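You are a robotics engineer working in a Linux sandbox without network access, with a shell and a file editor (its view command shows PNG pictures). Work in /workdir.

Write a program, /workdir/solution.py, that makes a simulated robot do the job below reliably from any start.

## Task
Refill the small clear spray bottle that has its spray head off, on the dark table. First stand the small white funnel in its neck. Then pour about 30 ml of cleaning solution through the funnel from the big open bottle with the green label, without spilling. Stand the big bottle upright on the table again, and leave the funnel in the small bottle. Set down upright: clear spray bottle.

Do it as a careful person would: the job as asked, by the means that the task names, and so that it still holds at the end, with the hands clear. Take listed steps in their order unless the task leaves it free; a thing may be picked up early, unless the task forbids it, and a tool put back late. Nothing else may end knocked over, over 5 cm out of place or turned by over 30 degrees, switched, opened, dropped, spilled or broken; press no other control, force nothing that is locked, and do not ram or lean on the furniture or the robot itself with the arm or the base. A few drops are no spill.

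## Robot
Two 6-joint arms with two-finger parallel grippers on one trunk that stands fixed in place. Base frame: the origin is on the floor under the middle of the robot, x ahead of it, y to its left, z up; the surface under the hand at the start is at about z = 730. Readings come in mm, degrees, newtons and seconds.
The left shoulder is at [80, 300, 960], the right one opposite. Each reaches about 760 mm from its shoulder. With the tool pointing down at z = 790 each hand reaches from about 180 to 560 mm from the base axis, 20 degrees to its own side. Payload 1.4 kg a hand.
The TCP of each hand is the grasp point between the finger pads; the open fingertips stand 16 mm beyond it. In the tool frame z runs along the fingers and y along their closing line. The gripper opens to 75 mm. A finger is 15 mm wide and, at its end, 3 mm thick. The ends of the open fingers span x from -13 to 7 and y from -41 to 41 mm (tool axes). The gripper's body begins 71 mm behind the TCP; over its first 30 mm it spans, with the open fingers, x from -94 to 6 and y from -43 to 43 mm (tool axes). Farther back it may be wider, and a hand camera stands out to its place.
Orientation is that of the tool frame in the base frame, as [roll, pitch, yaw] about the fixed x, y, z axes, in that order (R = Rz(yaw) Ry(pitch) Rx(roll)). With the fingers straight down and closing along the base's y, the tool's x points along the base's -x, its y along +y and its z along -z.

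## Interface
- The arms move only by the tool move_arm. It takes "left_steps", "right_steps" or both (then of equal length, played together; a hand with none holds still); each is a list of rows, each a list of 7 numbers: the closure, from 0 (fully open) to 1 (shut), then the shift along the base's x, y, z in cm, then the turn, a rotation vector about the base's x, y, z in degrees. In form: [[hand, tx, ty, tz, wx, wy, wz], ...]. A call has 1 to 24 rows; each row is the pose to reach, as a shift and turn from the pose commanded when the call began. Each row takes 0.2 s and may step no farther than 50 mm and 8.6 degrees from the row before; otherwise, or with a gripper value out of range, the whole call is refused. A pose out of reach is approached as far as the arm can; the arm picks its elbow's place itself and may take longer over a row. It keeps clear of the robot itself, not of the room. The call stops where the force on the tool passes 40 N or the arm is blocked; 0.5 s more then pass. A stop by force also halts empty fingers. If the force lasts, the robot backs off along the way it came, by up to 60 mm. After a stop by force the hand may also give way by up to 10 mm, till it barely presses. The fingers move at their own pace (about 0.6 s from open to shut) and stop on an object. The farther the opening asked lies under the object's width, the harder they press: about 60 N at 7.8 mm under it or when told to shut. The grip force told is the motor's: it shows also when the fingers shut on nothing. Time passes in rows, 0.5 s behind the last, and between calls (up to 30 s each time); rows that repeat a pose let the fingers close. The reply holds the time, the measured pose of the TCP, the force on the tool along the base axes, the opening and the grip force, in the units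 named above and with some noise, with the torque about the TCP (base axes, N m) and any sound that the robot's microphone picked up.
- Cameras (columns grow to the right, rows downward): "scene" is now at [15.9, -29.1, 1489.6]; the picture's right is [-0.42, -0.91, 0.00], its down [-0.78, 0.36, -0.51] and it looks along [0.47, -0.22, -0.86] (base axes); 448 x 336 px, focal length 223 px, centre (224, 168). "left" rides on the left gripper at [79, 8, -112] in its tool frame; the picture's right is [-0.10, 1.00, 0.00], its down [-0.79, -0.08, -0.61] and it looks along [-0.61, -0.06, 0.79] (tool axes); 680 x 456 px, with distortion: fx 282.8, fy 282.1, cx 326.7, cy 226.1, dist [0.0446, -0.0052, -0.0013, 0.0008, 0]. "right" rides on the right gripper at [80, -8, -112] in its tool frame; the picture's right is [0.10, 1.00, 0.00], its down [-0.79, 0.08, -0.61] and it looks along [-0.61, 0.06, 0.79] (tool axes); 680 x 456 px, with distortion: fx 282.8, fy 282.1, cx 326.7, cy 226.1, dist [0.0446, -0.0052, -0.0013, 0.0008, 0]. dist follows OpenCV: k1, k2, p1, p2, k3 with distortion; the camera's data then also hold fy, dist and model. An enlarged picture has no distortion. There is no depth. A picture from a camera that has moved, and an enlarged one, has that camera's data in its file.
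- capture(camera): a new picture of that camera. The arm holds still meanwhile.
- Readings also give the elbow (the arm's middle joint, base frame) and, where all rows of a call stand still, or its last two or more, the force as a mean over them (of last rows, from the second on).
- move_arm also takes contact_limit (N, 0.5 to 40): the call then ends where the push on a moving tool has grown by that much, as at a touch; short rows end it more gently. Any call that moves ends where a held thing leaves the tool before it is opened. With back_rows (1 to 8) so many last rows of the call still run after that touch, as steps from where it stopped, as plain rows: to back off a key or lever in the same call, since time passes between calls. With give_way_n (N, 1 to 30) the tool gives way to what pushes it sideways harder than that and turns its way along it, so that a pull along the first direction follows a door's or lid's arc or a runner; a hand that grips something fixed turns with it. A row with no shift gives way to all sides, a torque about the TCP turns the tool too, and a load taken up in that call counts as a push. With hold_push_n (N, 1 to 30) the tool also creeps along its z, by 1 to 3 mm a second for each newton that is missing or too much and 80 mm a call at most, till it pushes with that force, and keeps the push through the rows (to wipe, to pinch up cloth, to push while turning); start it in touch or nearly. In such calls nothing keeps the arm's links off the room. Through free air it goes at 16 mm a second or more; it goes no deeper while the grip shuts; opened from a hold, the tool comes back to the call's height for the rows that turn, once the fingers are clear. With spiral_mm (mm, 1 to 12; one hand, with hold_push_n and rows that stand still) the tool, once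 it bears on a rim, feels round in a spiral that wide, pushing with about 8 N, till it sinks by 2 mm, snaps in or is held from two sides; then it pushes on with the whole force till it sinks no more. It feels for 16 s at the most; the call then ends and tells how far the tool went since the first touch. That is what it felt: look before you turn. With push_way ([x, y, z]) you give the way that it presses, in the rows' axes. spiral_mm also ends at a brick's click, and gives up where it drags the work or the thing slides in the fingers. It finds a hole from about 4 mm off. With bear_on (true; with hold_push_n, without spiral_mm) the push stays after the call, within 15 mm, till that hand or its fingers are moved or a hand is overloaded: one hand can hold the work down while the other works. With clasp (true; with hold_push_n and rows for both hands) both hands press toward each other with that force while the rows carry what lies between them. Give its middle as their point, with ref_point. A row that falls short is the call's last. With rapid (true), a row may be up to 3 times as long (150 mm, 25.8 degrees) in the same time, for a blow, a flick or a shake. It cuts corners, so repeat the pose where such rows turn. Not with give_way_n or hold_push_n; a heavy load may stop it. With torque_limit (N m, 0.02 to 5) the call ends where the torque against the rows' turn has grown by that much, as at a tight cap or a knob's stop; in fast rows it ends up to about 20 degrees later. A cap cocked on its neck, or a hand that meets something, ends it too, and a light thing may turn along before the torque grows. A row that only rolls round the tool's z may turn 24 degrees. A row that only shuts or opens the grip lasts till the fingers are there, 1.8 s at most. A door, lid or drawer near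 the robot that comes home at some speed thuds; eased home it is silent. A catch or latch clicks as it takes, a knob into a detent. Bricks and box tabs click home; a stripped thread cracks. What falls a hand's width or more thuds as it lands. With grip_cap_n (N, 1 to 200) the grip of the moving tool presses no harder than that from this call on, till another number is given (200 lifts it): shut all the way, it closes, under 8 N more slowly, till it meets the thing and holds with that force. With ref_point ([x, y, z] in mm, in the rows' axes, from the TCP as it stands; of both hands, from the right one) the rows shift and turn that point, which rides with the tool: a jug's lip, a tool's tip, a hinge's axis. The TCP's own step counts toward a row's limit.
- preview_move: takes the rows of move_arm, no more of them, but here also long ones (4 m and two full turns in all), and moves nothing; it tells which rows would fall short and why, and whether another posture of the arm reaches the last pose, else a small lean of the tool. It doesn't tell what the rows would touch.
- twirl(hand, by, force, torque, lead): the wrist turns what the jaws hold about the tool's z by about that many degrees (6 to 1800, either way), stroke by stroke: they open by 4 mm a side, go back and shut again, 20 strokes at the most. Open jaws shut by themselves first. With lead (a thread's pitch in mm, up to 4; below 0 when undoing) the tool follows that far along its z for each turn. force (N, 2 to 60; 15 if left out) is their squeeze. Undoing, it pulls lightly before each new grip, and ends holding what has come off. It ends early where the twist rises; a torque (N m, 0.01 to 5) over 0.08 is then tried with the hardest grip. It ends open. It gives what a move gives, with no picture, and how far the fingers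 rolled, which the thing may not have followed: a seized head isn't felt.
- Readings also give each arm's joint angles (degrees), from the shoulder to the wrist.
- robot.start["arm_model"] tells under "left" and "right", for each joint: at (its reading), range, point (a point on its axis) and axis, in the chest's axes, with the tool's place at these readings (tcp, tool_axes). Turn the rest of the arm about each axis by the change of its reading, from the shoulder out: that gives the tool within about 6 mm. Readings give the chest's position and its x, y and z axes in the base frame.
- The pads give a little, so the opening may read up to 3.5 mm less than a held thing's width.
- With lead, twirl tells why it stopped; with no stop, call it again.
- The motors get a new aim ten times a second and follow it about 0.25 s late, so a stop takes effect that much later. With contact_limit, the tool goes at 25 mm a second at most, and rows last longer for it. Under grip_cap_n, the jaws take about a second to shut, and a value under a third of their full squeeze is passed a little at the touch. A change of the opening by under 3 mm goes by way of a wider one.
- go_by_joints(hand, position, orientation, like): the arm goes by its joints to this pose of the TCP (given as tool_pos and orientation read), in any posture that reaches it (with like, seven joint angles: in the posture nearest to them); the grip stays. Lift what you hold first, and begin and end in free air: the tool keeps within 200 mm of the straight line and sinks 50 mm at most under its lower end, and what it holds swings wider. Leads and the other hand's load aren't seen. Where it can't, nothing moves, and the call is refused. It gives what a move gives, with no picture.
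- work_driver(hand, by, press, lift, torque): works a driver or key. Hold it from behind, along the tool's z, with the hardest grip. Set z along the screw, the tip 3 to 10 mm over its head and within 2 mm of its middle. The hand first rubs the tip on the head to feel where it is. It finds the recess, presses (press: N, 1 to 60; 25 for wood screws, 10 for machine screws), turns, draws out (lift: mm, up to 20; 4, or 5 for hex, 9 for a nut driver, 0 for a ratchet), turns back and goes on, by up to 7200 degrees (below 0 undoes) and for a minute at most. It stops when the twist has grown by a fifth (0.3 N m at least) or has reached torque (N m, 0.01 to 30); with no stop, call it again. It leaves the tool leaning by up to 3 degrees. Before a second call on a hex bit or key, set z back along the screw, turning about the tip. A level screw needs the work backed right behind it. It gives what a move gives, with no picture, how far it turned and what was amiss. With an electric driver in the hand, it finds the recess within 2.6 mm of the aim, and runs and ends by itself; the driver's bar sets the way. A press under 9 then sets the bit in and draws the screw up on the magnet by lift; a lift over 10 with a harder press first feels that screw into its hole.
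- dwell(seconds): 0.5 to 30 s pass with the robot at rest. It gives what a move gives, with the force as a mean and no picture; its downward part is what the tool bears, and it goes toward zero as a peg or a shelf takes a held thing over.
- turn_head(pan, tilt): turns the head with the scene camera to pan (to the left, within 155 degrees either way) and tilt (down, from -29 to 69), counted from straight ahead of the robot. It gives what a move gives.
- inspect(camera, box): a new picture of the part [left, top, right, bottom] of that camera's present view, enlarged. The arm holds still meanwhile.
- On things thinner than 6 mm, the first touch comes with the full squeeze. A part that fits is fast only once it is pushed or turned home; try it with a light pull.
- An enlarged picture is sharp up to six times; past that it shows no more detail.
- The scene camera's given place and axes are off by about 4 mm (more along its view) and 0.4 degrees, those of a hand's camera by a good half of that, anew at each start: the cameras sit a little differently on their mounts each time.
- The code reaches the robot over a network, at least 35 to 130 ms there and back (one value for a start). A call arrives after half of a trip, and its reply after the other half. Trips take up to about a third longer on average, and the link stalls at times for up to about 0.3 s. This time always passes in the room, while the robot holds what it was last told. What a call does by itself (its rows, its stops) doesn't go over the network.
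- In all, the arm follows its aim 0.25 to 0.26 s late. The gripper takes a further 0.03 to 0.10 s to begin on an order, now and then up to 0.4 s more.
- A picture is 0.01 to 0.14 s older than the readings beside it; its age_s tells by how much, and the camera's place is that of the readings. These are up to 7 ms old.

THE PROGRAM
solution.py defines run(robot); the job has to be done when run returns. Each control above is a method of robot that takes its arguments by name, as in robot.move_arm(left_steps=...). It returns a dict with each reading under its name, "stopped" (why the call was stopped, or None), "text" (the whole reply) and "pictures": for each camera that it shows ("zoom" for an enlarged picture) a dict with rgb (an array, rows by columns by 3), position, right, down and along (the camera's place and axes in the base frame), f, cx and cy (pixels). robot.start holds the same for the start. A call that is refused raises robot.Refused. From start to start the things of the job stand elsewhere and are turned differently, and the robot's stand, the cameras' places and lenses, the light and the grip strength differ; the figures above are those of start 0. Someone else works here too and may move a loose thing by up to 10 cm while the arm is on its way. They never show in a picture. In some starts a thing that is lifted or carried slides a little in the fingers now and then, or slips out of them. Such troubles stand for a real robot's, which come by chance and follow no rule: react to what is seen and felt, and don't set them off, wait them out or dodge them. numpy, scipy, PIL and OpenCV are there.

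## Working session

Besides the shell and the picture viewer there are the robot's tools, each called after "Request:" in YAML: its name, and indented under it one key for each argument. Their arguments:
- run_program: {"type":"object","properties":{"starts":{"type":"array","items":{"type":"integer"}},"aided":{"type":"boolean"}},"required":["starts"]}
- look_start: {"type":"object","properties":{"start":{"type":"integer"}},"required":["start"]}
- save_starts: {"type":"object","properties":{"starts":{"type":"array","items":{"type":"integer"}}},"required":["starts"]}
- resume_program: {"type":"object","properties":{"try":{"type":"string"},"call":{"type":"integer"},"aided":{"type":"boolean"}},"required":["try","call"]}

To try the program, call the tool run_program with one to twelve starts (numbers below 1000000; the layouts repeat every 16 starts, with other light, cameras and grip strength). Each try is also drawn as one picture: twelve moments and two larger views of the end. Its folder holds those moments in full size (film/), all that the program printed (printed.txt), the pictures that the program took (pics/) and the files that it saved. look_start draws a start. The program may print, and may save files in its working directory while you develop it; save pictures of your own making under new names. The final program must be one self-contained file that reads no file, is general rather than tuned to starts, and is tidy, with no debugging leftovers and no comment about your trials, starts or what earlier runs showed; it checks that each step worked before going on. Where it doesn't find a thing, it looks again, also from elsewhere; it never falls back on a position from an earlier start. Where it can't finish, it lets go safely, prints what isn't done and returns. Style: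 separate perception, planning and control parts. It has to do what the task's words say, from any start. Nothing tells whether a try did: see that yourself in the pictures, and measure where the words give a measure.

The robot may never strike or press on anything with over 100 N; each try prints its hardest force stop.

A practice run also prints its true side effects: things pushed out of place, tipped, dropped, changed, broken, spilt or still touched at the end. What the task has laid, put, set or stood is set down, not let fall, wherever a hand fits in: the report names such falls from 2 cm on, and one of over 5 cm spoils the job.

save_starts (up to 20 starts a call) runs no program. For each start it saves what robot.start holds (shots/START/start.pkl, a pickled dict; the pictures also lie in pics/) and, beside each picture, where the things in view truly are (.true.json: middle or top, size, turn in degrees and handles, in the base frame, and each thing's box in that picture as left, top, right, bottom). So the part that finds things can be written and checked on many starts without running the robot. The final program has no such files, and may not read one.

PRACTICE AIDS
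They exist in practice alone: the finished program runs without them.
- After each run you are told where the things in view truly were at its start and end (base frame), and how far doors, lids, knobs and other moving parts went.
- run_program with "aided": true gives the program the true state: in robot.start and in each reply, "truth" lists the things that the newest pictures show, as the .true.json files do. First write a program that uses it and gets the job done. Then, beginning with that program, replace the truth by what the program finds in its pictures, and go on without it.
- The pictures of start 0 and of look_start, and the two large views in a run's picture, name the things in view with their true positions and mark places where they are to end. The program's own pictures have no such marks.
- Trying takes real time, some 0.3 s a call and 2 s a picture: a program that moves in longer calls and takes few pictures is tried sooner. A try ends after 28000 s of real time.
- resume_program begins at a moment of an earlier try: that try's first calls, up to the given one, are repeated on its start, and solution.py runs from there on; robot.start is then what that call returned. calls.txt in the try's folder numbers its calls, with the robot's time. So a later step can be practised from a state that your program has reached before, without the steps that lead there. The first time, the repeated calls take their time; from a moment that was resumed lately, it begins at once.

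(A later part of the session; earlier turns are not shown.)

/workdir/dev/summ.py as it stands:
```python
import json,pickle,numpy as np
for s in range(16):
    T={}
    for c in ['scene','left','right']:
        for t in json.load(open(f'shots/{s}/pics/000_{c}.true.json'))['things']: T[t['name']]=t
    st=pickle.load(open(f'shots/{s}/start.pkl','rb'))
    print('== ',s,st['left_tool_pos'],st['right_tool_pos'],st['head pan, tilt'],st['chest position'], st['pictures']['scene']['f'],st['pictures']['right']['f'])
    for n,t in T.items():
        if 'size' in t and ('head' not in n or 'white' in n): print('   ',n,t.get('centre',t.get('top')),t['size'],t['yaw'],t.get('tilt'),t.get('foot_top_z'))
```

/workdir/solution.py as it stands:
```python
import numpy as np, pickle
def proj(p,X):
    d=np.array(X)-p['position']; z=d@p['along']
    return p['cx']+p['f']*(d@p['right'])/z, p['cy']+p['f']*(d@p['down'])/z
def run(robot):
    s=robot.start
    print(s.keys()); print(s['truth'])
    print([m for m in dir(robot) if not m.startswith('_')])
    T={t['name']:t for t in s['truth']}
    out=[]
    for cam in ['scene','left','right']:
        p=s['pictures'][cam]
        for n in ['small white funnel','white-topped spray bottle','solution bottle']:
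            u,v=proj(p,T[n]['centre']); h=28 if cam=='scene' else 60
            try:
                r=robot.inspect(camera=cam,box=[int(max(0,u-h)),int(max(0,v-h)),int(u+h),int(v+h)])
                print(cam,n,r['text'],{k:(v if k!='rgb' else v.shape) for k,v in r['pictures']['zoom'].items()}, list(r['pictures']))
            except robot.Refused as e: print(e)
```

Request:
run_program:
  starts: [0]
  aided: true

```text
start 0: the program ran to its end; ended at 2 s after 9 calls; force stops 0; side effects: none; picture: runs/002_start0/film.png
truly, at the start (base frame, mm): small white funnel middle [412.0, -72.0, 760.0], turned 173.0 degrees; white-topped spray bottle middle [318.0, -72.0, 777.0], turned -176.0 degrees; solution bottle middle [583.0, -88.0, 808.0], turned 130.0 degrees; dark table top [600.0, 292.0, 730.0], turned 180.0 degrees; pink spray button middle [419.0, -181.0, 837.0], slid to -0.0 (shut 0.0, open 5.0); pink spray head middle [419.0, -181.0, 805.0], turned -140.0 degrees; purple spray button middle [476.0, -173.0, 837.0], slid to -0.0 (shut 0.0, open 5.0); white spray button middle [280.0, -197.0, 740.0], slid to -0.0 (shut 0.0, open 5.0); white spray head middle [309.0, -184.0, 740.0], turned 115.0 degrees; purple spray head middle [476.0, -173.0, 805.0], turned -30.0 degrees; pink-topped spray bottle middle [419.0, -181.0, 776.0], turned -140.0 degrees; dip tube of the white head middle [356.0, -164.0, 736.0], turned to 0.1 degrees (shut -32.0, open 32.0); dip tube of the pink head middle [422.0, -179.0, 756.0], turned to -0.1 degrees (shut -32.0, open 32.0); purple-topped spray bottle middle [476.0, -173.0, 776.0], turned -30.0 degrees; dip tube of the purple head middle [472.0, -175.0, 756.0], turned to -0.1 degrees (shut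 -32.0, open 32.0); blue spray button middle [470.0, 650.0, 837.0], slid to -0.0 (shut 0.0, open 5.0)
truly, at the end (base frame, mm): small white funnel middle [412.0, -72.0, 760.0], turned 173.0 degrees; white-topped spray bottle middle [318.0, -72.0, 777.0], turned -176.0 degrees; solution bottle middle [583.0, -88.0, 808.0], turned 130.0 degrees; dark table top [600.0, 292.0, 730.0], turned 180.0 degrees; pink spray button middle [419.0, -181.0, 837.0], slid to -0.0 (shut 0.0, open 5.0); pink spray head middle [419.0, -181.0, 805.0], turned -140.0 degrees; purple spray button middle [476.0, -173.0, 837.0], slid to -0.0 (shut 0.0, open 5.0); white spray button middle [280.0, -197.0, 740.0], slid to -0.0 (shut 0.0, open 5.0); white spray head middle [309.0, -184.0, 740.0], turned 115.0 degrees; purple spray head middle [476.0, -173.0, 805.0], turned -30.0 degrees; pink-topped spray bottle middle [419.0, -181.0, 776.0], turned -140.0 degrees; dip tube of the white head middle [356.0, -164.0, 736.0], turned to 0.1 degrees (shut -32.0, open 32.0); dip tube of the pink head middle [422.0, -179.0, 756.0], turned to -0.1 degrees (shut -32.0, open 32.0); purple-topped spray bottle middle [476.0, -173.0, 776.0], turned -30.0 degrees; dip tube of the purple head middle [472.0, -175.0, 756.0], turned to -0.1 degrees (shut -32.0, open 32.0); blue spray button middle [470.0, 650.0, 837.0], slid to -0.0 (shut 0.0, open 5.0)
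truly, parts that move: pink spray button slides from 0 (shut) to 5 (open) mm: -0 at the start, -0 to -0 on the way, -0 at the end; purple spray button slides from 0 (shut) to 5 (open) mm: -0 at the start, -0 to -0 on the way, -0 at the end; white spray button slides from 0 (shut) to 5 (open) mm: -0 at the start, -0 to -0 on the way, -0 at the end; dip tube of the white head turns from -32 (shut) to 32 (open) degrees: 0.1 at the start, 0.1 to 0.1 on the way, 0.1 at the end; dip tube of the pink head turns from -32 (shut) to 32 (open) degrees: -0.1 at the start, -0.1 to -0.1 on the way, -0.1 at the end; dip tube of the purple head turns from -32 (shut) to 32 (open) degrees: -0.1 at the start, -0.1 to -0.1 on the way, -0.1 at the end; blue spray button slides from 0 (shut) to 5 (open) mm: -0 at the start, -0 to -0 on the way, -0 at the end
.364 , -0.5148]), 'along': array([ 0.4661, -0.2186, -0.8573]), 'f': 1338.1, 'cx': 386.0, 'cy': -36.0, 'age_s': 0.052, 'rgb': (336, 448, 3)} ['zoom']
scene solution bottle 6.00 times; it has an f, cx and cy of its own {'position': array([  15.9,  -29.1, 1489.6]), 'right': array([-0.4246, -0.9054,  0.    ]), 'down': array([-0.7762,  0.364 , -0.5148]), 'along': array([ 0.4661, -0.2186, -0.8573]), 'f': 1338.1, 'cx': 518.0, 'cy': 342.0, 'age_s': 0.039, 'rgb': (336, 448, 3)} ['zoom']
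left small white funnel 3.86 times; it has an f, cx and cy of its own {'position': array([ 225.2,  309.8, 1144.8]), 'right': array([ 0.0985,  0.9951, -0.0075]), 'down': array([ 0.7908, -0.0738,  0.6076]), 'along': array([ 0.6041, -0.0658, -0.7941]), 'f': 1091.0, 'cx': 1196.9, 'cy': 367.6, 'age_s': 0.053, 'rgb': (455, 680, 3)} ['zoom']
left white-topped spray bottle 3.90 times; it has an f, cx and cy of its own {'position': array([ 225.2,  309.8, 1144.8]), 'right': array([ 0.0985,  0.9951, -0.0075]), 'down': array([ 0.7908, -0.0738,  0.6076]), 'along': array([ 0.6041, -0.0658, -0.7941]), 'f': 1102.1, 'cx': 1313.6, 'cy': 577.4, 'age_s': 0.056, 'rgb': (455, 680, 3)} ['zoom']
left solution bottle 3.84 times; it has an f, cx and cy of its own {'position': array([ 225.2,  309.8, 1144.8]), 'right': array([ 0.0985,  0.9951, -0.0075]), 'down': array([ 0.7908, -0.0738,  0.6076]), 'along': array([ 0.6041, -0.0658, -0.7941]), 'f': 1086.6, 'cx': 1085.1, 'cy': 3.9, 'age_s': 0.046, 'rgb': (455, 680, 3)} ['zoom']
right small white funnel 3.80 times; it has an f, cx and cy of its own {'position': array([ 180.7, -215.7, 1146.1]), 'right': array([-0.0958,  0.9954,  0.0084]), 'down': array([0.7859, 0.0704, 0.6142]), 'along': array([ 0.6108,  0.0655, -0.7891]), 'f': 1075.0, 'cx': 67.9, 'cy': 333.9, 'age_s': 0.053, 'rgb': (455, 680, 3)} ['zoom']
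right white-topped spray bottle 3.83 times; it has an f, cx and cy of its own {'position': array([ 180.7, -215.7, 1146.1]), 'right': array([-0.0958,  0.9954,  0.0084]), 'down': array([0.7859, 0.0704, 0.6142]), 'along': array([ 0.6108,  0.0655, -0.7891]), 'f': 1083.7, 'cx': -8.9, 'cy': 531.2, 'age_s': 0.023, 'rgb': (455, 680, 3)} ['zoom']
right solution bottle 3.81 times; it has an f, cx and cy of its own {'position': array([ 180.7, -215.7, 1146.1]), 'right': array([-0.0958,  0.9954,  0.0084]), 'down': array([0.7859, 0.0704, 0.6142]), 'along': array([ 0.6108,  0.0655, -0.7891]), 'f': 1077.9, 'cx': 164.8, 'cy': -11.3, 'age_s': 0.049, 'rgb': (455, 680, 3)} ['zoom']
```

```bash
cd /workdir; ls -R runs/002_start0; cat runs/002_start0/calls.txt; head -c 1500 runs/002_start0/printed.txt; grep -a "^\['" runs/002_start0/printed.txt; cat > dev/mont.py <<'E'
import sys,cv2,numpy as np
# usage: mont.py out cols width files...
out,cols,w=sys.argv[1],int(sys.argv[2]),int(sys.argv[3]); fs=sys.argv[4:]
ims=[]
for f in fs:
    i=cv2.imread(f); h=int(w*0.75); s=min(w/i.shape[1],h/i.shape[0])
    i=cv2.resize(i,None,fx=s,fy=s,interpolation=cv2.INTER_AREA if s<1 else cv2.INTER_CUBIC)
    c=np.zeros((h,w,3),np.uint8); c[:min(h,i.shape[0]),:min(w,i.shape[1])]=i[:h,:w]
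    p=f.split('/'); cv2.putText(c,(p[1][:14]+' ' if len(p)>2 else '')+p[-1][:-4],(3,12),0,0.42,(0,255,255),1); ims.append(c)
while len(ims)%cols: ims.append(np.zeros_like(ims[0]))
cv2.imwrite(out,np.vstack([np.hstack(ims[i:i+cols]) for i in range(0,len(ims),cols)]))
E
python3 dev/mont.py dev/m.png 3 600 runs/002_start0/pics/*zoom*.png
```

```text
runs/002_start0:
calls.txt
film
film.png
pics
printed.txt
solution.py

runs/002_start0/film:
00_0s.png
01_0s.png
02_0s.png
03_0s.png
04_0s.png
05_0s.png
06_2s.png
07_2s.png
08_2s.png
09_2s.png
10_2s.png
11_2s.png

runs/002_start0/pics:
000_left.json
000_left.png
000_right.json
000_right.png
000_scene.json
000_scene.png
001_zoom.json
001_zoom.png
002_zoom.json
002_zoom.png
003_zoom.json
003_zoom.png
004_zoom.json
004_zoom.png
005_zoom.json
005_zoom.png
006_zoom.json
006_zoom.png
007_zoom.json
007_zoom.png
008_zoom.json
008_zoom.png
009_zoom.json
009_zoom.png
1 0.1 s inspect
2 0.3 s inspect
3 0.6 s inspect
4 0.7 s inspect
5 0.9 s inspect
6 1.1 s inspect
7 1.3 s inspect
8 1.4 s inspect
9 1.6 s inspect
dict_keys(['stopped', 'text', 't', 'left_tool_pos', 'left_orientation', 'left_wrist_force', 'left_ft_torque', 'left_opening', 'left_grip_force', 'left_joint angles', 'left_elbow', 'right_tool_pos', 'right_orientation', 'right_wrist_force', 'right_ft_torque', 'right_opening', 'right_grip_force', 'right_joint angles', 'right_elbow', 'chest position', 'chest axes', 'head pan, tilt', 'truth', 'pictures', 'arm_model'])
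[{'name': 'small white funnel', 'centre': [412.0, -72.0, 760.0], 'size': [52.0, 52.0, 60.0], 'yaw': 173.0, 'tilt': 0, 'foot_top_z': [730.0, 790.0]}, {'name': 'white-topped spray bottle', 'centre': [318.0, -72.0, 777.0], 'size': [38.0, 38.0, 94.0], 'yaw': -176.0, 'tilt': 0, 'foot_top_z': [730.0, 824.0]}, {'name': 'solution bottle', 'centre': [583.0, -88.0, 808.0], 'size': [64.0, 64.0, 156.0], 'yaw': 130.0, 'tilt': 0, 'foot_top_z': [730.0, 885.0]}, {'name': 'dark table', 'top': [600.0, 292.0, 730.0], 'size': [860.0, 1200.0], 'yaw': 180.0}, {'name': 'pink spray button', 'centre': [419.0, -181.0, 837.0], 'handles': [[419.0, -181.0, 843.0]], 'moves': 'slides', 'axis': [0.0, 0.0, -1.0], 'now': -0.0, 'shut_open': [0.0, 5.0]}, {'name': 'pink spray head', 'centre': [419.0, -181.0, 805.0], 'size': [21.0, 21.0, 51.0], 'yaw': -140.0, 'tilt': 0, 'foot_top_z': [780.0, 831.0]}, {'name': 'purple spray button', 'centre': [476.0, -173.0, 837.0], 'handles': [[476.0, -173.0, 843.0]], 'moves': 'slides', 'axis': [0.0, 0.0, -1.0], 'now': -0.0, 'shut_open': [0.0, 5.0]}, {'name': 'white spr['Refused', 'start']
```

View /workdir/dev/m.png

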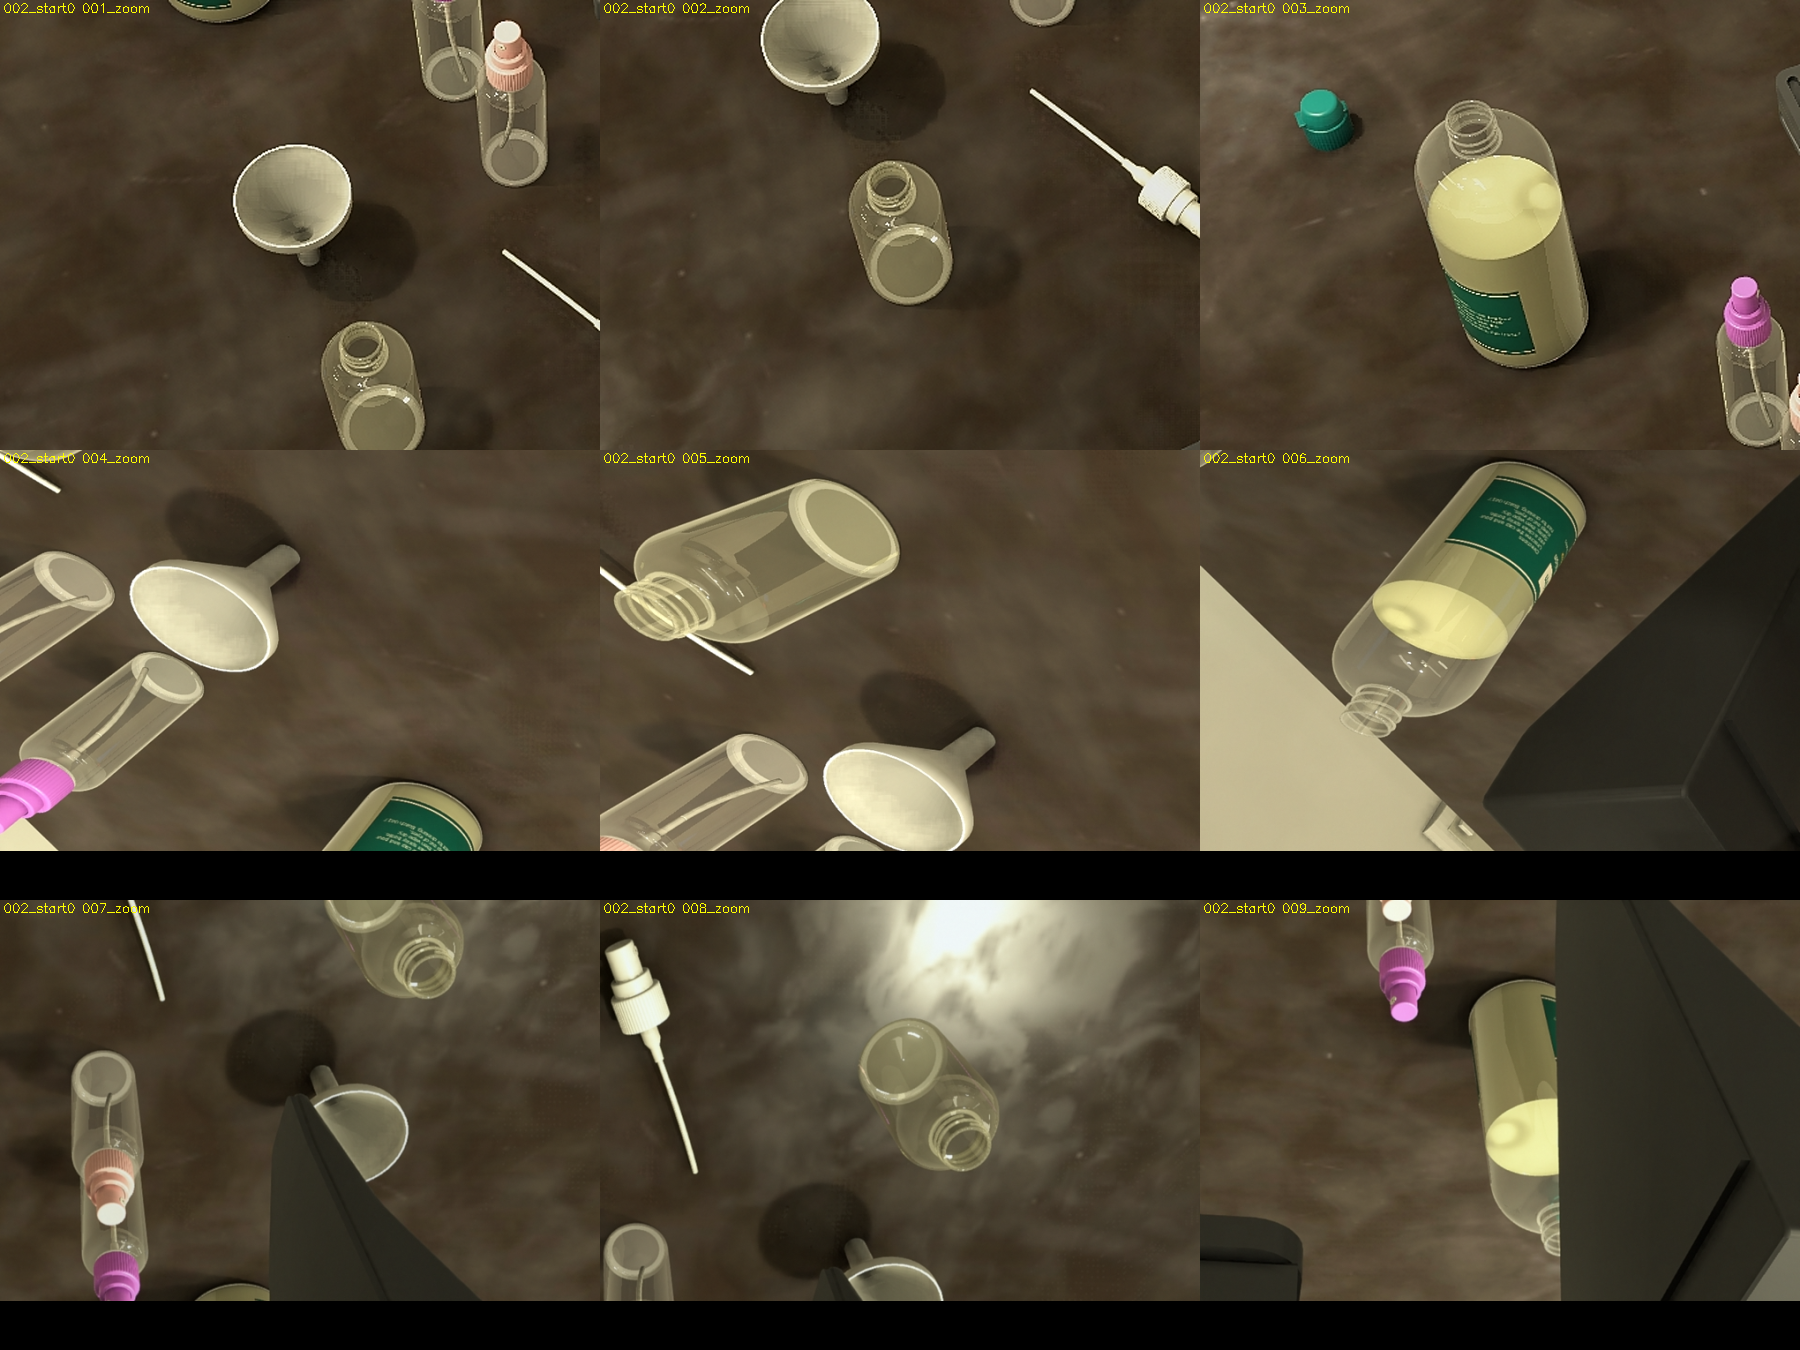

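```bash
cd /workdir
cat > dev/lib0.py <<'E'
import numpy as np, pickle, time
from scipy.spatial.transform import Rotation as Rot
def rpy(o): return Rot.from_euler('xyz',o,degrees=True).as_matrix()
def rv(v): return Rot.from_rotvec(np.asarray(v,float),degrees=True).as_matrix()
def tool_R(yaw,pitch,roll=0):
    # pitch below horizontal; 90 = straight down
    return rv([0,0,yaw])@rv([0,pitch-90,0])@np.diag([-1.,1,-1])@rv([0,0,roll])
def proj(p,X):
    d=np.array(X)-p['position']; z=d@p['along']
    return p['cx']+p['f']*(d@p['right'])/z, p['cy']+p['f']*(d@p['down'])/z
class Rig:
    def __init__(s,robot):
        s.robot=robot; s.last=robot.start; s.grip={'left':0.,'right':0.}; s.log=[]
        s.cmd={h:s.pose(h) for h in s.grip}
    def pose(s,h): return np.array(s.last[h+'_tool_pos']),rpy(s.last[h+'_orientation'])
    def rec(s,tag,r):
        if 't' in r and 'left_tool_pos' in r: s.last=r
        s.log.append((tag,r)); return r
    def move(s,h,p,R,grip=None,v=25,w=6,hold=0,**kw):
        p0,R0=s.cmd[h]; dp=np.array(p)-p0; dr=Rot.from_matrix(R@R0.T).as_rotvec(degrees=True)
        n=max(1,int(np.ceil(max(np.linalg.norm(dp)/v,np.linalg.norm(dr)/w))))
        if grip is not None: s.grip[h]=grip
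        done=0
        while done<n:
            m=min(24-hold,n-done)
            rows=[[s.grip[h],*(dp*k/n/10),*(dr*k/n)] for k in range(1,m+1)]
            done+=m
            if done==n: rows+=[rows[-1]]*hold
            r=s.rec('move',s.robot.move_arm(**{h+'_steps':[[float(x) for x in q] for q in rows]},**kw))
            if r['stopped']: print('STOP',r['stopped']); break
        s.cmd[h]=(np.array(p,float),R)
        return r
    def err(s,h):
        p,R=s.pose(h); return np.round(p-s.cmd[h][0],1),np.round(Rot.from_matrix(R@s.cmd[h][1].T).as_rotvec(degrees=True),1)
    def cap(s,c,tag=''):
        return s.rec('cap'+tag,s.robot.capture(camera=c))
    def zoom(s,c,box,tag=''):
        return s.rec('zoom'+tag,s.robot.inspect(camera=c,box=[int(b) for b in box]))
    def save(s): pickle.dump(s.log,open('log.pkl','wb'))
E
cat > dev/e1.py <<'E'
def run(robot):
    g=Rig(robot); t0=time.time()
    r=g.move('right',[380,-200,1000],tool_R(0,60))
    print(r['text']); print(r.keys(), r['pictures'].keys(), time.time()-t0)
    print(g.err('right'))
    r=g.cap('right'); print(r.keys(), r['text'])
    for p,y,pi,ro in [([400,-150,950],20,60,0),([400,-100,900],30,45,0),([450,0,900],40,30,0),([450,0,900],40,30,60),([450,0,900],40,10,-60),([450,0,900],40,30,0)]:
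        r=g.move('right',p,tool_R(y,pi,ro)); print(r['t'],g.err('right'),r['right_joint angles'],r['right_wrist_force'],r['right_ft_torque'],r['stopped'])
        r=g.rec('dwell',robot.dwell(seconds=1)); print('  dwell',g.err('right'))
        g.cap('right')
    p,R=g.cmd['right']
    for d in [[1,0,0]]*6+[[-1,0,0]]*8+[[0,1,0]]*6+[[0,-1,0]]*8+[[0,0,1]]*8+[[0,0,-1]]*10:
        p=p+np.array(d)*1.5; r=g.move('right',p,R); print(d,g.pose('right')[0],g.err('right'))
    r=g.move('left',[450,250,950],tool_R(-90,40)); print(g.err('left'),r['left_joint angles'])
    g.cap('left'); g.cap('scene')
    print(robot.preview_move(right_steps=[[0,40,0,0,0,0,0]])['text'])
    print(time.time()-t0)
    g.save()
E
cat dev/lib0.py dev/e1.py > solution.py
```

```text
(no output)
```

Request:
run_program:
  starts: [0]
  aided: true

```text
start 0: the program ran to its end; ended at 73 s after 70 calls; force stops 0; side effects: none; picture: runs/003_start0/film.png
truly, at the start (base frame, mm): small white funnel middle [412.0, -72.0, 760.0], turned 173.0 degrees; white-topped spray bottle middle [318.0, -72.0, 777.0], turned -176.0 degrees; solution bottle middle [583.0, -88.0, 808.0], turned 130.0 degrees; dark table top [600.0, 292.0, 730.0], turned 180.0 degrees; pink spray button middle [419.0, -181.0, 837.0], slid to -0.0 (shut 0.0, open 5.0); pink spray head middle [419.0, -181.0, 805.0], turned -140.0 degrees; purple spray button middle [476.0, -173.0, 837.0], slid to -0.0 (shut 0.0, open 5.0); white spray button middle [280.0, -197.0, 740.0], slid to -0.0 (shut 0.0, open 5.0); white spray head middle [309.0, -184.0, 740.0], turned 115.0 degrees; purple spray head middle [476.0, -173.0, 805.0], turned -30.0 degrees; pink-topped spray bottle middle [419.0, -181.0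, 776.0], turned -140.0 degrees; dip tube of the white head middle [356.0, -164.0, 736.0], turned to 0.1 degrees (shut -32.0, open 32.0); dip tube of the pink head middle [422.0, -179.0, 756.0], turned to -0.1 degrees (shut -32.0, open 32.0); purple-topped spray bottle middle [476.0, -173.0, 776.0], turned -30.0 degrees; dip tube of the purple head middle [472.0, -175.0, 756.0], turned to -0.1 degrees (shut -32.0, open 32.0); blue spray button middle [470.0, 650.0, 837.0], slid to -0.0 (shut 0.0, open 5.0)
truly, at the end (base frame, mm): small white funnel middle [412.0, -72.0, 760.0], turned 173.0 degrees; white-topped spray bottle middle [318.0, -72.0, 777.0], turned -176.0 degrees; solution bottle middle [583.0, -88.0, 808.0], turned 130.0 degrees; dark table top [600.0, 292.0, 730.0], turned 180.0 degrees; purple spray button middle [476.0, -173.0, 837.0], slid to -0.0 (shut 0.0, open 5.0); purple spray head middle [476.0, -173.0, 805.0], turned -30.0 degrees; pink spray head middle [419.0, -181.0, 805.0], turned -140.0 degrees; purple-topped spray bottle middle [476.0, -173.0, 776.0], turned -30.0 degrees; pink-topped spray bottle middle [419.0, -181.0, 776.0], turned -140.0 degrees; dip tube of the purple head middle [472.0, -175.0, 756.0], turned to -0.1 degrees (shut -32.0, open 32.0); dip tube of the white head middle [356.0, -164.0, 736.0], turned to 0.1 degrees (shut -32.0, open 32.0); white spray head middle [309.0, -184.0, 740.0], turned 115.0 degrees; white spray button middle [280.0, -197.0, 740.0], slid to -0.0 (shut 0.0, open 5.0); flip lid of the solution bottle middle [750.0, -30.0, 750.0], turned to -0.0 degrees (shut 0.0, open 150.0); teal cap middle [750.0, -30.0, 740.0], turned 180.0 degrees; folded duster middle [699.0, 485.0, 741.0]
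truly, parts that move: pink spray button slides from 0 (shut) to 5 (open) mm: -0 at the start, -0 to -0 on the way, -0 at the end; purple spray button slides from 0 (shut) to 5 (open) mm: -0 at the start, -0 to -0 on the way, -0 at the end; white spray button slides from 0 (shut) to 5 (open) mm: -0 at the start, -0 to -0 on the way, -0 at the end; dip tube of the white head turns from -32 (shut) to 32 (open) degrees: 0.1 at the start, 0.1 to 0.1 on the way, 0.1 at the end; dip tube of the pink head turns from -32 (shut) to 32 (open) degrees: -0.1 at the start, -0.1 to -0.1 on the way, -0.1 at the end; dip tube of the purple head turns from -32 (shut) to 32 (open) degrees: -0.1 at the start, -0.1 to -0.1 on the way, -0.1 at the end; blue spray button slides from 0 (shut) to 5 (open) mm: -0 at the start, -0 to -0 on the way, -0 at the end; flip lid of the solution bottle turns from 0 (shut) to 150 (open) degrees: -0 at the start, -0 to -0 on the way, -0 at the end
]))
[0, -1, 0] [446.3   6.7 899.1] (array([-0.7, -0.8, -0.9]), array([-0.3, -0. ,  0.2]))
[0, -1, 0] [446.6   6.3 899.2] (array([-0.4,  0.3, -0.8]), array([-0.3, -0. ,  0.1]))
[0, -1, 0] [447.3   5.3 899.5] (array([ 0.3,  0.8, -0.5]), array([-0.3, -0.1, -0. ]))
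[0, -1, 0] [447.4   4.5 899.4] (array([ 0.4,  1.5, -0.6]), array([-0.3, -0.1, -0.1]))
[0, -1, 0] [447.4   3.5 898.5] (array([ 0.4,  2. , -1.5]), array([-0.3,  0.1, -0.1]))
[0, -1, 0] [446.7   1.2 896.2] (array([-0.3,  1.2, -3.8]), array([-0.5,  0.4, -0.3]))
[0, -1, 0] [4.462e+02 2.000e-01 8.953e+02] (array([-0.8,  1.7, -4.7]), array([-0.5,  0.5, -0.3]))
[0, -1, 0] [446.8  -1.7 895.3] (array([-0.2,  1.3, -4.7]), array([-0.5,  0.5, -0.3]))
[0, 0, 1] [447.   -1.6 898. ] (array([ 0. ,  1.4, -3.5]), array([-0.3,  0.3, -0.3]))
[0, 0, 1] [447.   -1.8 898.7] (array([ 0. ,  1.2, -4.3]), array([-0.3,  0.3, -0.3]))
[0, 0, 1] [447.   -1.7 899.8] (array([ 0. ,  1.3, -4.7]), array([-0.2,  0.2, -0.3]))
[0, 0, 1] [446.5  -2.  901.1] (array([-0.5,  1. , -4.9]), array([-0.2,  0.2, -0.3]))
[0, 0, 1] [446.2  -2.6 902.7] (array([-0.8,  0.4, -4.8]), array([-0.2,  0.2, -0.3]))
[0, 0, 1] [445.8  -2.8 902.2] (array([-1.2,  0.2, -6.8]), array([-0.4,  0.4, -0.3]))
[0, 0, 1] [445.1  -3.2 902.9] (array([-1.9, -0.2, -7.6]), array([-0.5,  0.5, -0.3]))
[0, 0, 1] [444.7  -3.7 903.8] (array([-2.3, -0.7, -8.2]), array([-0.6,  0.6, -0.3]))
[0, 0, -1] [444.7  -3.7 903.7] (array([-2.3, -0.7, -6.8]), array([-0.6,  0.6, -0.3]))
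[0, 0, -1] [444.8  -3.6 903.7] (array([-2.2, -0.6, -5.3]), array([-0.6,  0.6, -0.3]))
[0, 0, -1] [444.8  -3.6 903.7] (array([-2.2, -0.6, -3.8]), array([-0.6,  0.6, -0.3]))
[0, 0, -1] [445.2  -3.3 904.3] (array([-1.8, -0.3, -1.7]), array([-0.4,  0.4, -0.3]))
[0, 0, -1] [445.8  -2.7 905.1] (array([-1.2,  0.3,  0.6]), array([-0.2,  0.1, -0.3]))
[0, 0, -1] [446.8  -2.2 906.3] (array([-0.2,  0.8,  3.3]), array([ 0.1, -0.2, -0.4]))
[0, 0, -1] [447.1  -2.  906.6] (array([0.1, 1. , 5.1]), array([ 0.2, -0.3, -0.3]))
[0, 0, -1] [447.7  -1.9 906.2] (array([0.7, 1.1, 6.2]), array([ 0.2, -0.4, -0.3]))
[0, 0, -1] [447.7  -1.7 904.3] (array([0.7, 1.3, 5.8]), array([ 0.2, -0.4, -0.3]))
[0, 0, -1] [447.8  -1.2 902.6] (array([0.8, 1.8, 5.6]), array([ 0.2, -0.4, -0.3]))
(array([-1.5,  0.7,  1. ]), array([ 0.5, -0.3, -0.1])) [-7.1, 29.6, 0.0, 79.6, 78.9, 41.0, -101.0]
right hand would fall short: row 1 (row 1: the arm is stretched; short by 148.0 mm and 0.0 degrees; no clear posture reaches the last pose from here)
127.58776378631592
```

```bash
cd /workdir; head -c 7000 runs/003_start0/printed.txt; ls runs/003_start0 ; ls runs/003_start0/pics | grep png | tr '\n' ' '
```

```text
t: 1.6
left_tool_pos: [304.0, 300.2, 1033.3]
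left_orientation: [-179.6, -0.3, 179.9]
left_wrist_force: [-0.4, -0.3, -0.1]
left_ft_torque: [-0.03, -0.05, -0.01]
left_opening: 75.1
left_grip_force: 0.1
left_joint angles: [-0.2, 4.8, 0.0, 87.5, 88.1, 89.6, -0.3]
left_elbow: [103.0, 301.0, 1223.3]
right_tool_pos: [380.4, -199.0, 999.1]
right_orientation: [179.6, 29.5, -180.0]
right_wrist_force: [2.5, 1.1, 1.8]
right_ft_torque: [0.07, 0.13, -0.04]
right_opening: 75.0
right_grip_force: 0.1
right_joint angles: [19.8, -2.7, 0.0, 104.9, 49.7, 99.2, 17.4]
right_elbow: [67.7, -294.8, 1223.7]
right joints allow a turn about the tool's z of: [100.0, -140.0]
chest position: [-0.1, -0.1, 960.0]
chest axes: [[1.0, 0.0, 0.0], [0.0, 1.0, 0.0], [0.0, 0.0, 1.0]]
head pan, tilt: [-25.1, 59.0]
dict_keys(['stopped', 'text', 't', 'left_tool_pos', 'left_orientation', 'left_wrist_force', 'left_ft_torque', 'left_opening', 'left_grip_force', 'left_joint angles', 'left_elbow', 'right_tool_pos', 'right_orientation', 'right_wrist_force', 'right_ft_torque', 'right_opening', 'right_grip_force', 'right_joint angles', 'right_elbow', "right joints allow a turn about the tool's z of", 'chest position', 'chest axes', 'head pan, tilt', 'truth', 'pictures']) dict_keys([]) 2.3976376056671143
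(array([ 0.4,  1. , -0.9]), array([0.3, 0.5, 0.2]))
dict_keys(['stopped', 'text', 'taken', 'truth', 'pictures']) taken
3.5 (array([ 2.3, -0.7,  4.5]), array([ 0. , -0.6, -0.7])) [24.3, 4.3, 0.0, 108.4, 36.7, 92.7, 4.2] [2.5, 2.2, 3.7] [-0.06, 0.04, -0.1] None
  dwell (array([2.2, 0.2, 4.6]), array([ 0.2, -0.7, -0.6]))
6.7 (array([ 2.2, -1.5,  2.7]), array([ 0. ,  0.1, -0.7])) [30.3, 3.3, 0.0, 128.8, 3.0, 90.6, 0.7] [0.2, -0.3, 1.7] [-0.08, 0.05, -0.06] None
  dwell (array([ 2.1, -1.6,  2.7]), array([ 0. ,  0.1, -0.6]))
10.2 (array([-1.7, -5.4, -0.7]), array([-0.1,  0.4, -0.4])) [36.4, 18.0, 0.0, 122.9, -20.4, 87.2, -1.5] [-2.9, -4.0, 2.0] [-0.01, 0.06, 0.04] None
  dwell (array([-1.7, -5.1, -0.8]), array([-0.1,  0.4, -0.4]))
14.8 (array([1.2, 2. , 5.2]), array([-0.2, -0.5,  0.1])) [30.9, 19.8, 0.0, 124.7, -24.5, 82.2, 55.0] [-0.3, 0.7, 2.4] [-0.09, 0.04, 0.01] None
  dwell (array([1.2, 2. , 5.1]), array([-0.2, -0.5,  0.2]))
21.7 (array([ 2.8, -0.5,  4.3]), array([ 0.4, -0.1, -0.7])) [42.9, 28.7, 0.0, 138.2, -67.2, 93.5, -59.1] [2.9, 1.9, -0.5] [0.06, -0.02, -0.07] None
  dwell (array([ 2.6, -0.4,  4.1]), array([ 0.4, -0.1, -0.7]))
26.4 (array([-2. , -0.9, -7.6]), array([-0.9,  0.3, -0.1])) [37.0, 19.4, 0.0, 122.5, -21.1, 87.7, -1.9] [-0.1, -0.2, -2.6] [-0.01, -0.13, -0.02] None
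  dwell (array([-1.8, -0.9, -7.4]), array([-0.9,  0.3,  0. ]))
[1, 0, 0] [448.8  -0.9 893.3] (array([-2.7, -0.9, -6.7]), array([-0.8,  0.3,  0. ]))
[1, 0, 0] [4.512e+02 5.000e-01 8.966e+02] (array([-1.8,  0.5, -3.4]), array([-0.5, -0.1, -0.1]))
[1, 0, 0] [ 4.521e+02 -5.000e-01  8.967e+02] (array([-2.4, -0.5, -3.3]), array([-0.4, -0.1, -0.1]))
[1, 0, 0] [ 4.538e+02 -3.000e-01  8.985e+02] (array([-2.2, -0.3, -1.5]), array([-0.3, -0.1, -0.2]))
[1, 0, 0] [455.4  -0.  900.4] (array([-2.1, -0. ,  0.4]), array([-0.2, -0.3, -0.1]))
[1, 0, 0] [4.577e+02 5.000e-01 9.029e+02] (array([-1.3,  0.5,  2.9]), array([ 0.1, -0.5, -0.2]))
[-1, 0, 0] [4.575e+02 7.000e-01 9.031e+02] (array([0. , 0.7, 3.1]), array([ 0.1, -0.5, -0.1]))
[-1, 0, 0] [457.3   1.  903.2] (array([1.3, 1. , 3.2]), array([ 0.1, -0.5, -0.1]))
[-1, 0, 0] [456.8   1.7 903.1] (array([2.3, 1.7, 3.1]), array([ 0.1, -0.6, -0.1]))
[-1, 0, 0] [454.7   1.1 900.2] (array([1.7, 1.1, 0.2]), array([-0.1, -0.2, -0. ]))
[-1, 0, 0] [453.4   0.  898.3] (array([ 1.9,  0. , -1.7]), array([-0.3, -0. , -0. ]))
[-1, 0, 0] [ 4.523e+02 -4.000e-01  8.972e+02] (array([ 2.3, -0.4, -2.8]), array([-0.4,  0.2,  0.1]))
[-1, 0, 0] [449.6  -0.9 896.4] (array([ 1.1, -0.9, -3.6]), array([-0.6,  0.3, -0. ]))
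[-1, 0, 0] [448.8  -0.9 896.4] (array([ 1.8, -0.9, -3.6]), array([-0.6,  0.3,  0.1]))
[0, 1, 0] [4.469e+02 7.000e-01 8.957e+02] (array([-0.1, -0.8, -4.3]), array([-0.6,  0.4,  0.1]))
[0, 1, 0] [446.3   2.  895.8] (array([-0.7, -1. , -4.2]), array([-0.6,  0.4,  0.1]))
[0, 1, 0] [446.2   2.2 895.9] (array([-0.8, -2.3, -4.1]), array([-0.6,  0.4,  0.1]))
[0, 1, 0] [445.    3.9 896. ] (array([-2. , -2.1, -4. ]), array([-0.6,  0.4,  0.2]))
[0, 1, 0] [445.8   5.6 898. ] (array([-1.2, -1.9, -2. ]), array([-0.4,  0.1,  0.1]))
[0, 1, 0] [446.2   6.7 899.2] (array([-0.8, -2.3, -0.8]), array([-0.3, -0. ,  0.2]))
[0, -1, 0] [446.3   6.7 899.1] (array([-0.7, -0.8, -0.9]), array([-0.3, -0. ,  0.2]))
[0, -1, 0] [446.6   6.3 899.2] (array([-0.4,  0.3, -0.8]), array([-0.3, -0. ,  0.1]))
[0, -1, 0] [447.3   5.3 899.5] (array([ 0.3,  0.8, -0.5]), array([-0.3, -0.1, -0. ]))
[0, -1, 0] [447.4   4.5 899.4] (array([ 0.4,  1.5, -0.6]), array([-0.3, -0.1, -0.1]))
[0, -1, 0] [447.4   3.5 898.5] (array([ 0.4,  2. , -1.5]), array([-0.3,  0.1, -0.1]))
[0, -1, 0] [446.7   1.2 896.2] (array([-0.3,  1.2, -3.8]), array([-0.5,  0.4, -0.3]))
[0, -1, 0] [4.462e+02 2.000e-01 8.953e+02] (array([-0.8,  1.7, -4.7]), array([-0.5,  0.5, -0.3]))
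[0, -1, 0] [446.8  -1.7 895.3] (array([-0.2,  1.3, -4.7]), array([-0.5,  0.5, -0.3]))
[0, 0, 1] [447.   -1.6 898. ] (array([ 0. ,  1.4, -3.5]), array([-0.3,  0.3, -0.3]))
[0, 0, 1] [447.   -1.8 898.7] (array([ 0. ,  1.2, -4.3]), array([-0.3,  0.3, -0.3]))
[0, 0, 1] [447.   -1.7 899.8] (array([ 0. ,  1.3, -4.7]), array([-0.2,  0.2, -0.3]))
[0, 0, 1] [446.5  -2.  901.1] (array([-0.5,  1. , -4.9]), array([-0.2,  0.2, -0.3]))
[0, 0, 1] [446.2  -2.6 902.7] (array([-0.8,  0.4, -4.8]), array([-0.2,  0.2, -0.3]))
[0, 0, 1] [445.8  -2.8 902.2] (array([-1.2,  0.2, -6.8]), array([-0.4,  0.4, -0.3]))
[0, 0, 1] [445.1  -3.2 902.9] (array([-1.9, -0.2, -7.6]), array([-0.5,  0.5, -0.3]))
[0, 0, 1] [444.7  -3.7 903.8] (array([-2.3, -0.7, -8.2]), array([-0.6,  0.6, -0.3]))
[0, 0, -1] [444.7  -3.7 903.7] (array([-2.3, -0.7, -6.8]), array([-0.6,  0.6, -0.3]))
[0, 0, -1] [444.8  -3.6 903.7] (array([-2.2, -0.6, -5.3]), array([-0.6,  0.6, -0.3]))
[0, 0, -1] [444.8  -3.6 903.7] (array([-2.2, -0.6, -3.8]), array([-0.6,  0.6, -0.3]))
[0, 0, -1] [445.2  -3.3 904.3] (array([-1.8, -0.3, -1.7]), array([-0.4,  0.4, -0.3]))
[0, 0, -1] [445.8  -2.7 905.1] (array([-1.2,  0.3,  0.6]), array([-0.2,  0.1, -0.3]))
[0, 0, -1] [446.8  -2.2 906.3] (array([-0.2,  0.8,  3.3]), array([ 0.1, -0.2, -0.4]))
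[0, 0, -1] [447.1  -2.  906.6] (array([0.1, 1. , 5.1]), array([ 0.2, -0.3, -0.3]))
[0, 0, -1] [447.7  -1.9 906.2] (array([0.7, 1.1, 6.2]), array([ 0.2, -0.4, -0.3]))
[0, 0, -1] [447.7  -1.7 904.3] (array([0.7, 1.3, 5.8]), array([ 0.2, -0.4, -0.3]))
[0, 0, -1] [447.8  -1.2 902.6] (array([0.8, 1.8, 5.6]), array([ 0.2, -0.4, -0.3]))
(array([-1.5,  0.7,  1. ]), array([ 0.5, -0.3, -0.1])) [-7.1, 29.6, 0.0, 79.6, 78.9, 41.0, -101.0]
right hand would fall short: row 1 (row 1: the arm is stretched; short by 148.0 mm and 0.0 degrees; no clear posture reaches the last pose from here)
127.58776378631592
calls.txt
film
film.png
log.pkl
pics
printed.txt
solution.py
000_left.png 000_right.png 000_scene.png 002_right.png 006_right.png 009_right.png 013_right.png 016_right.png 020_right.png 024_right.png 080_left.png 081_scene.png 
```

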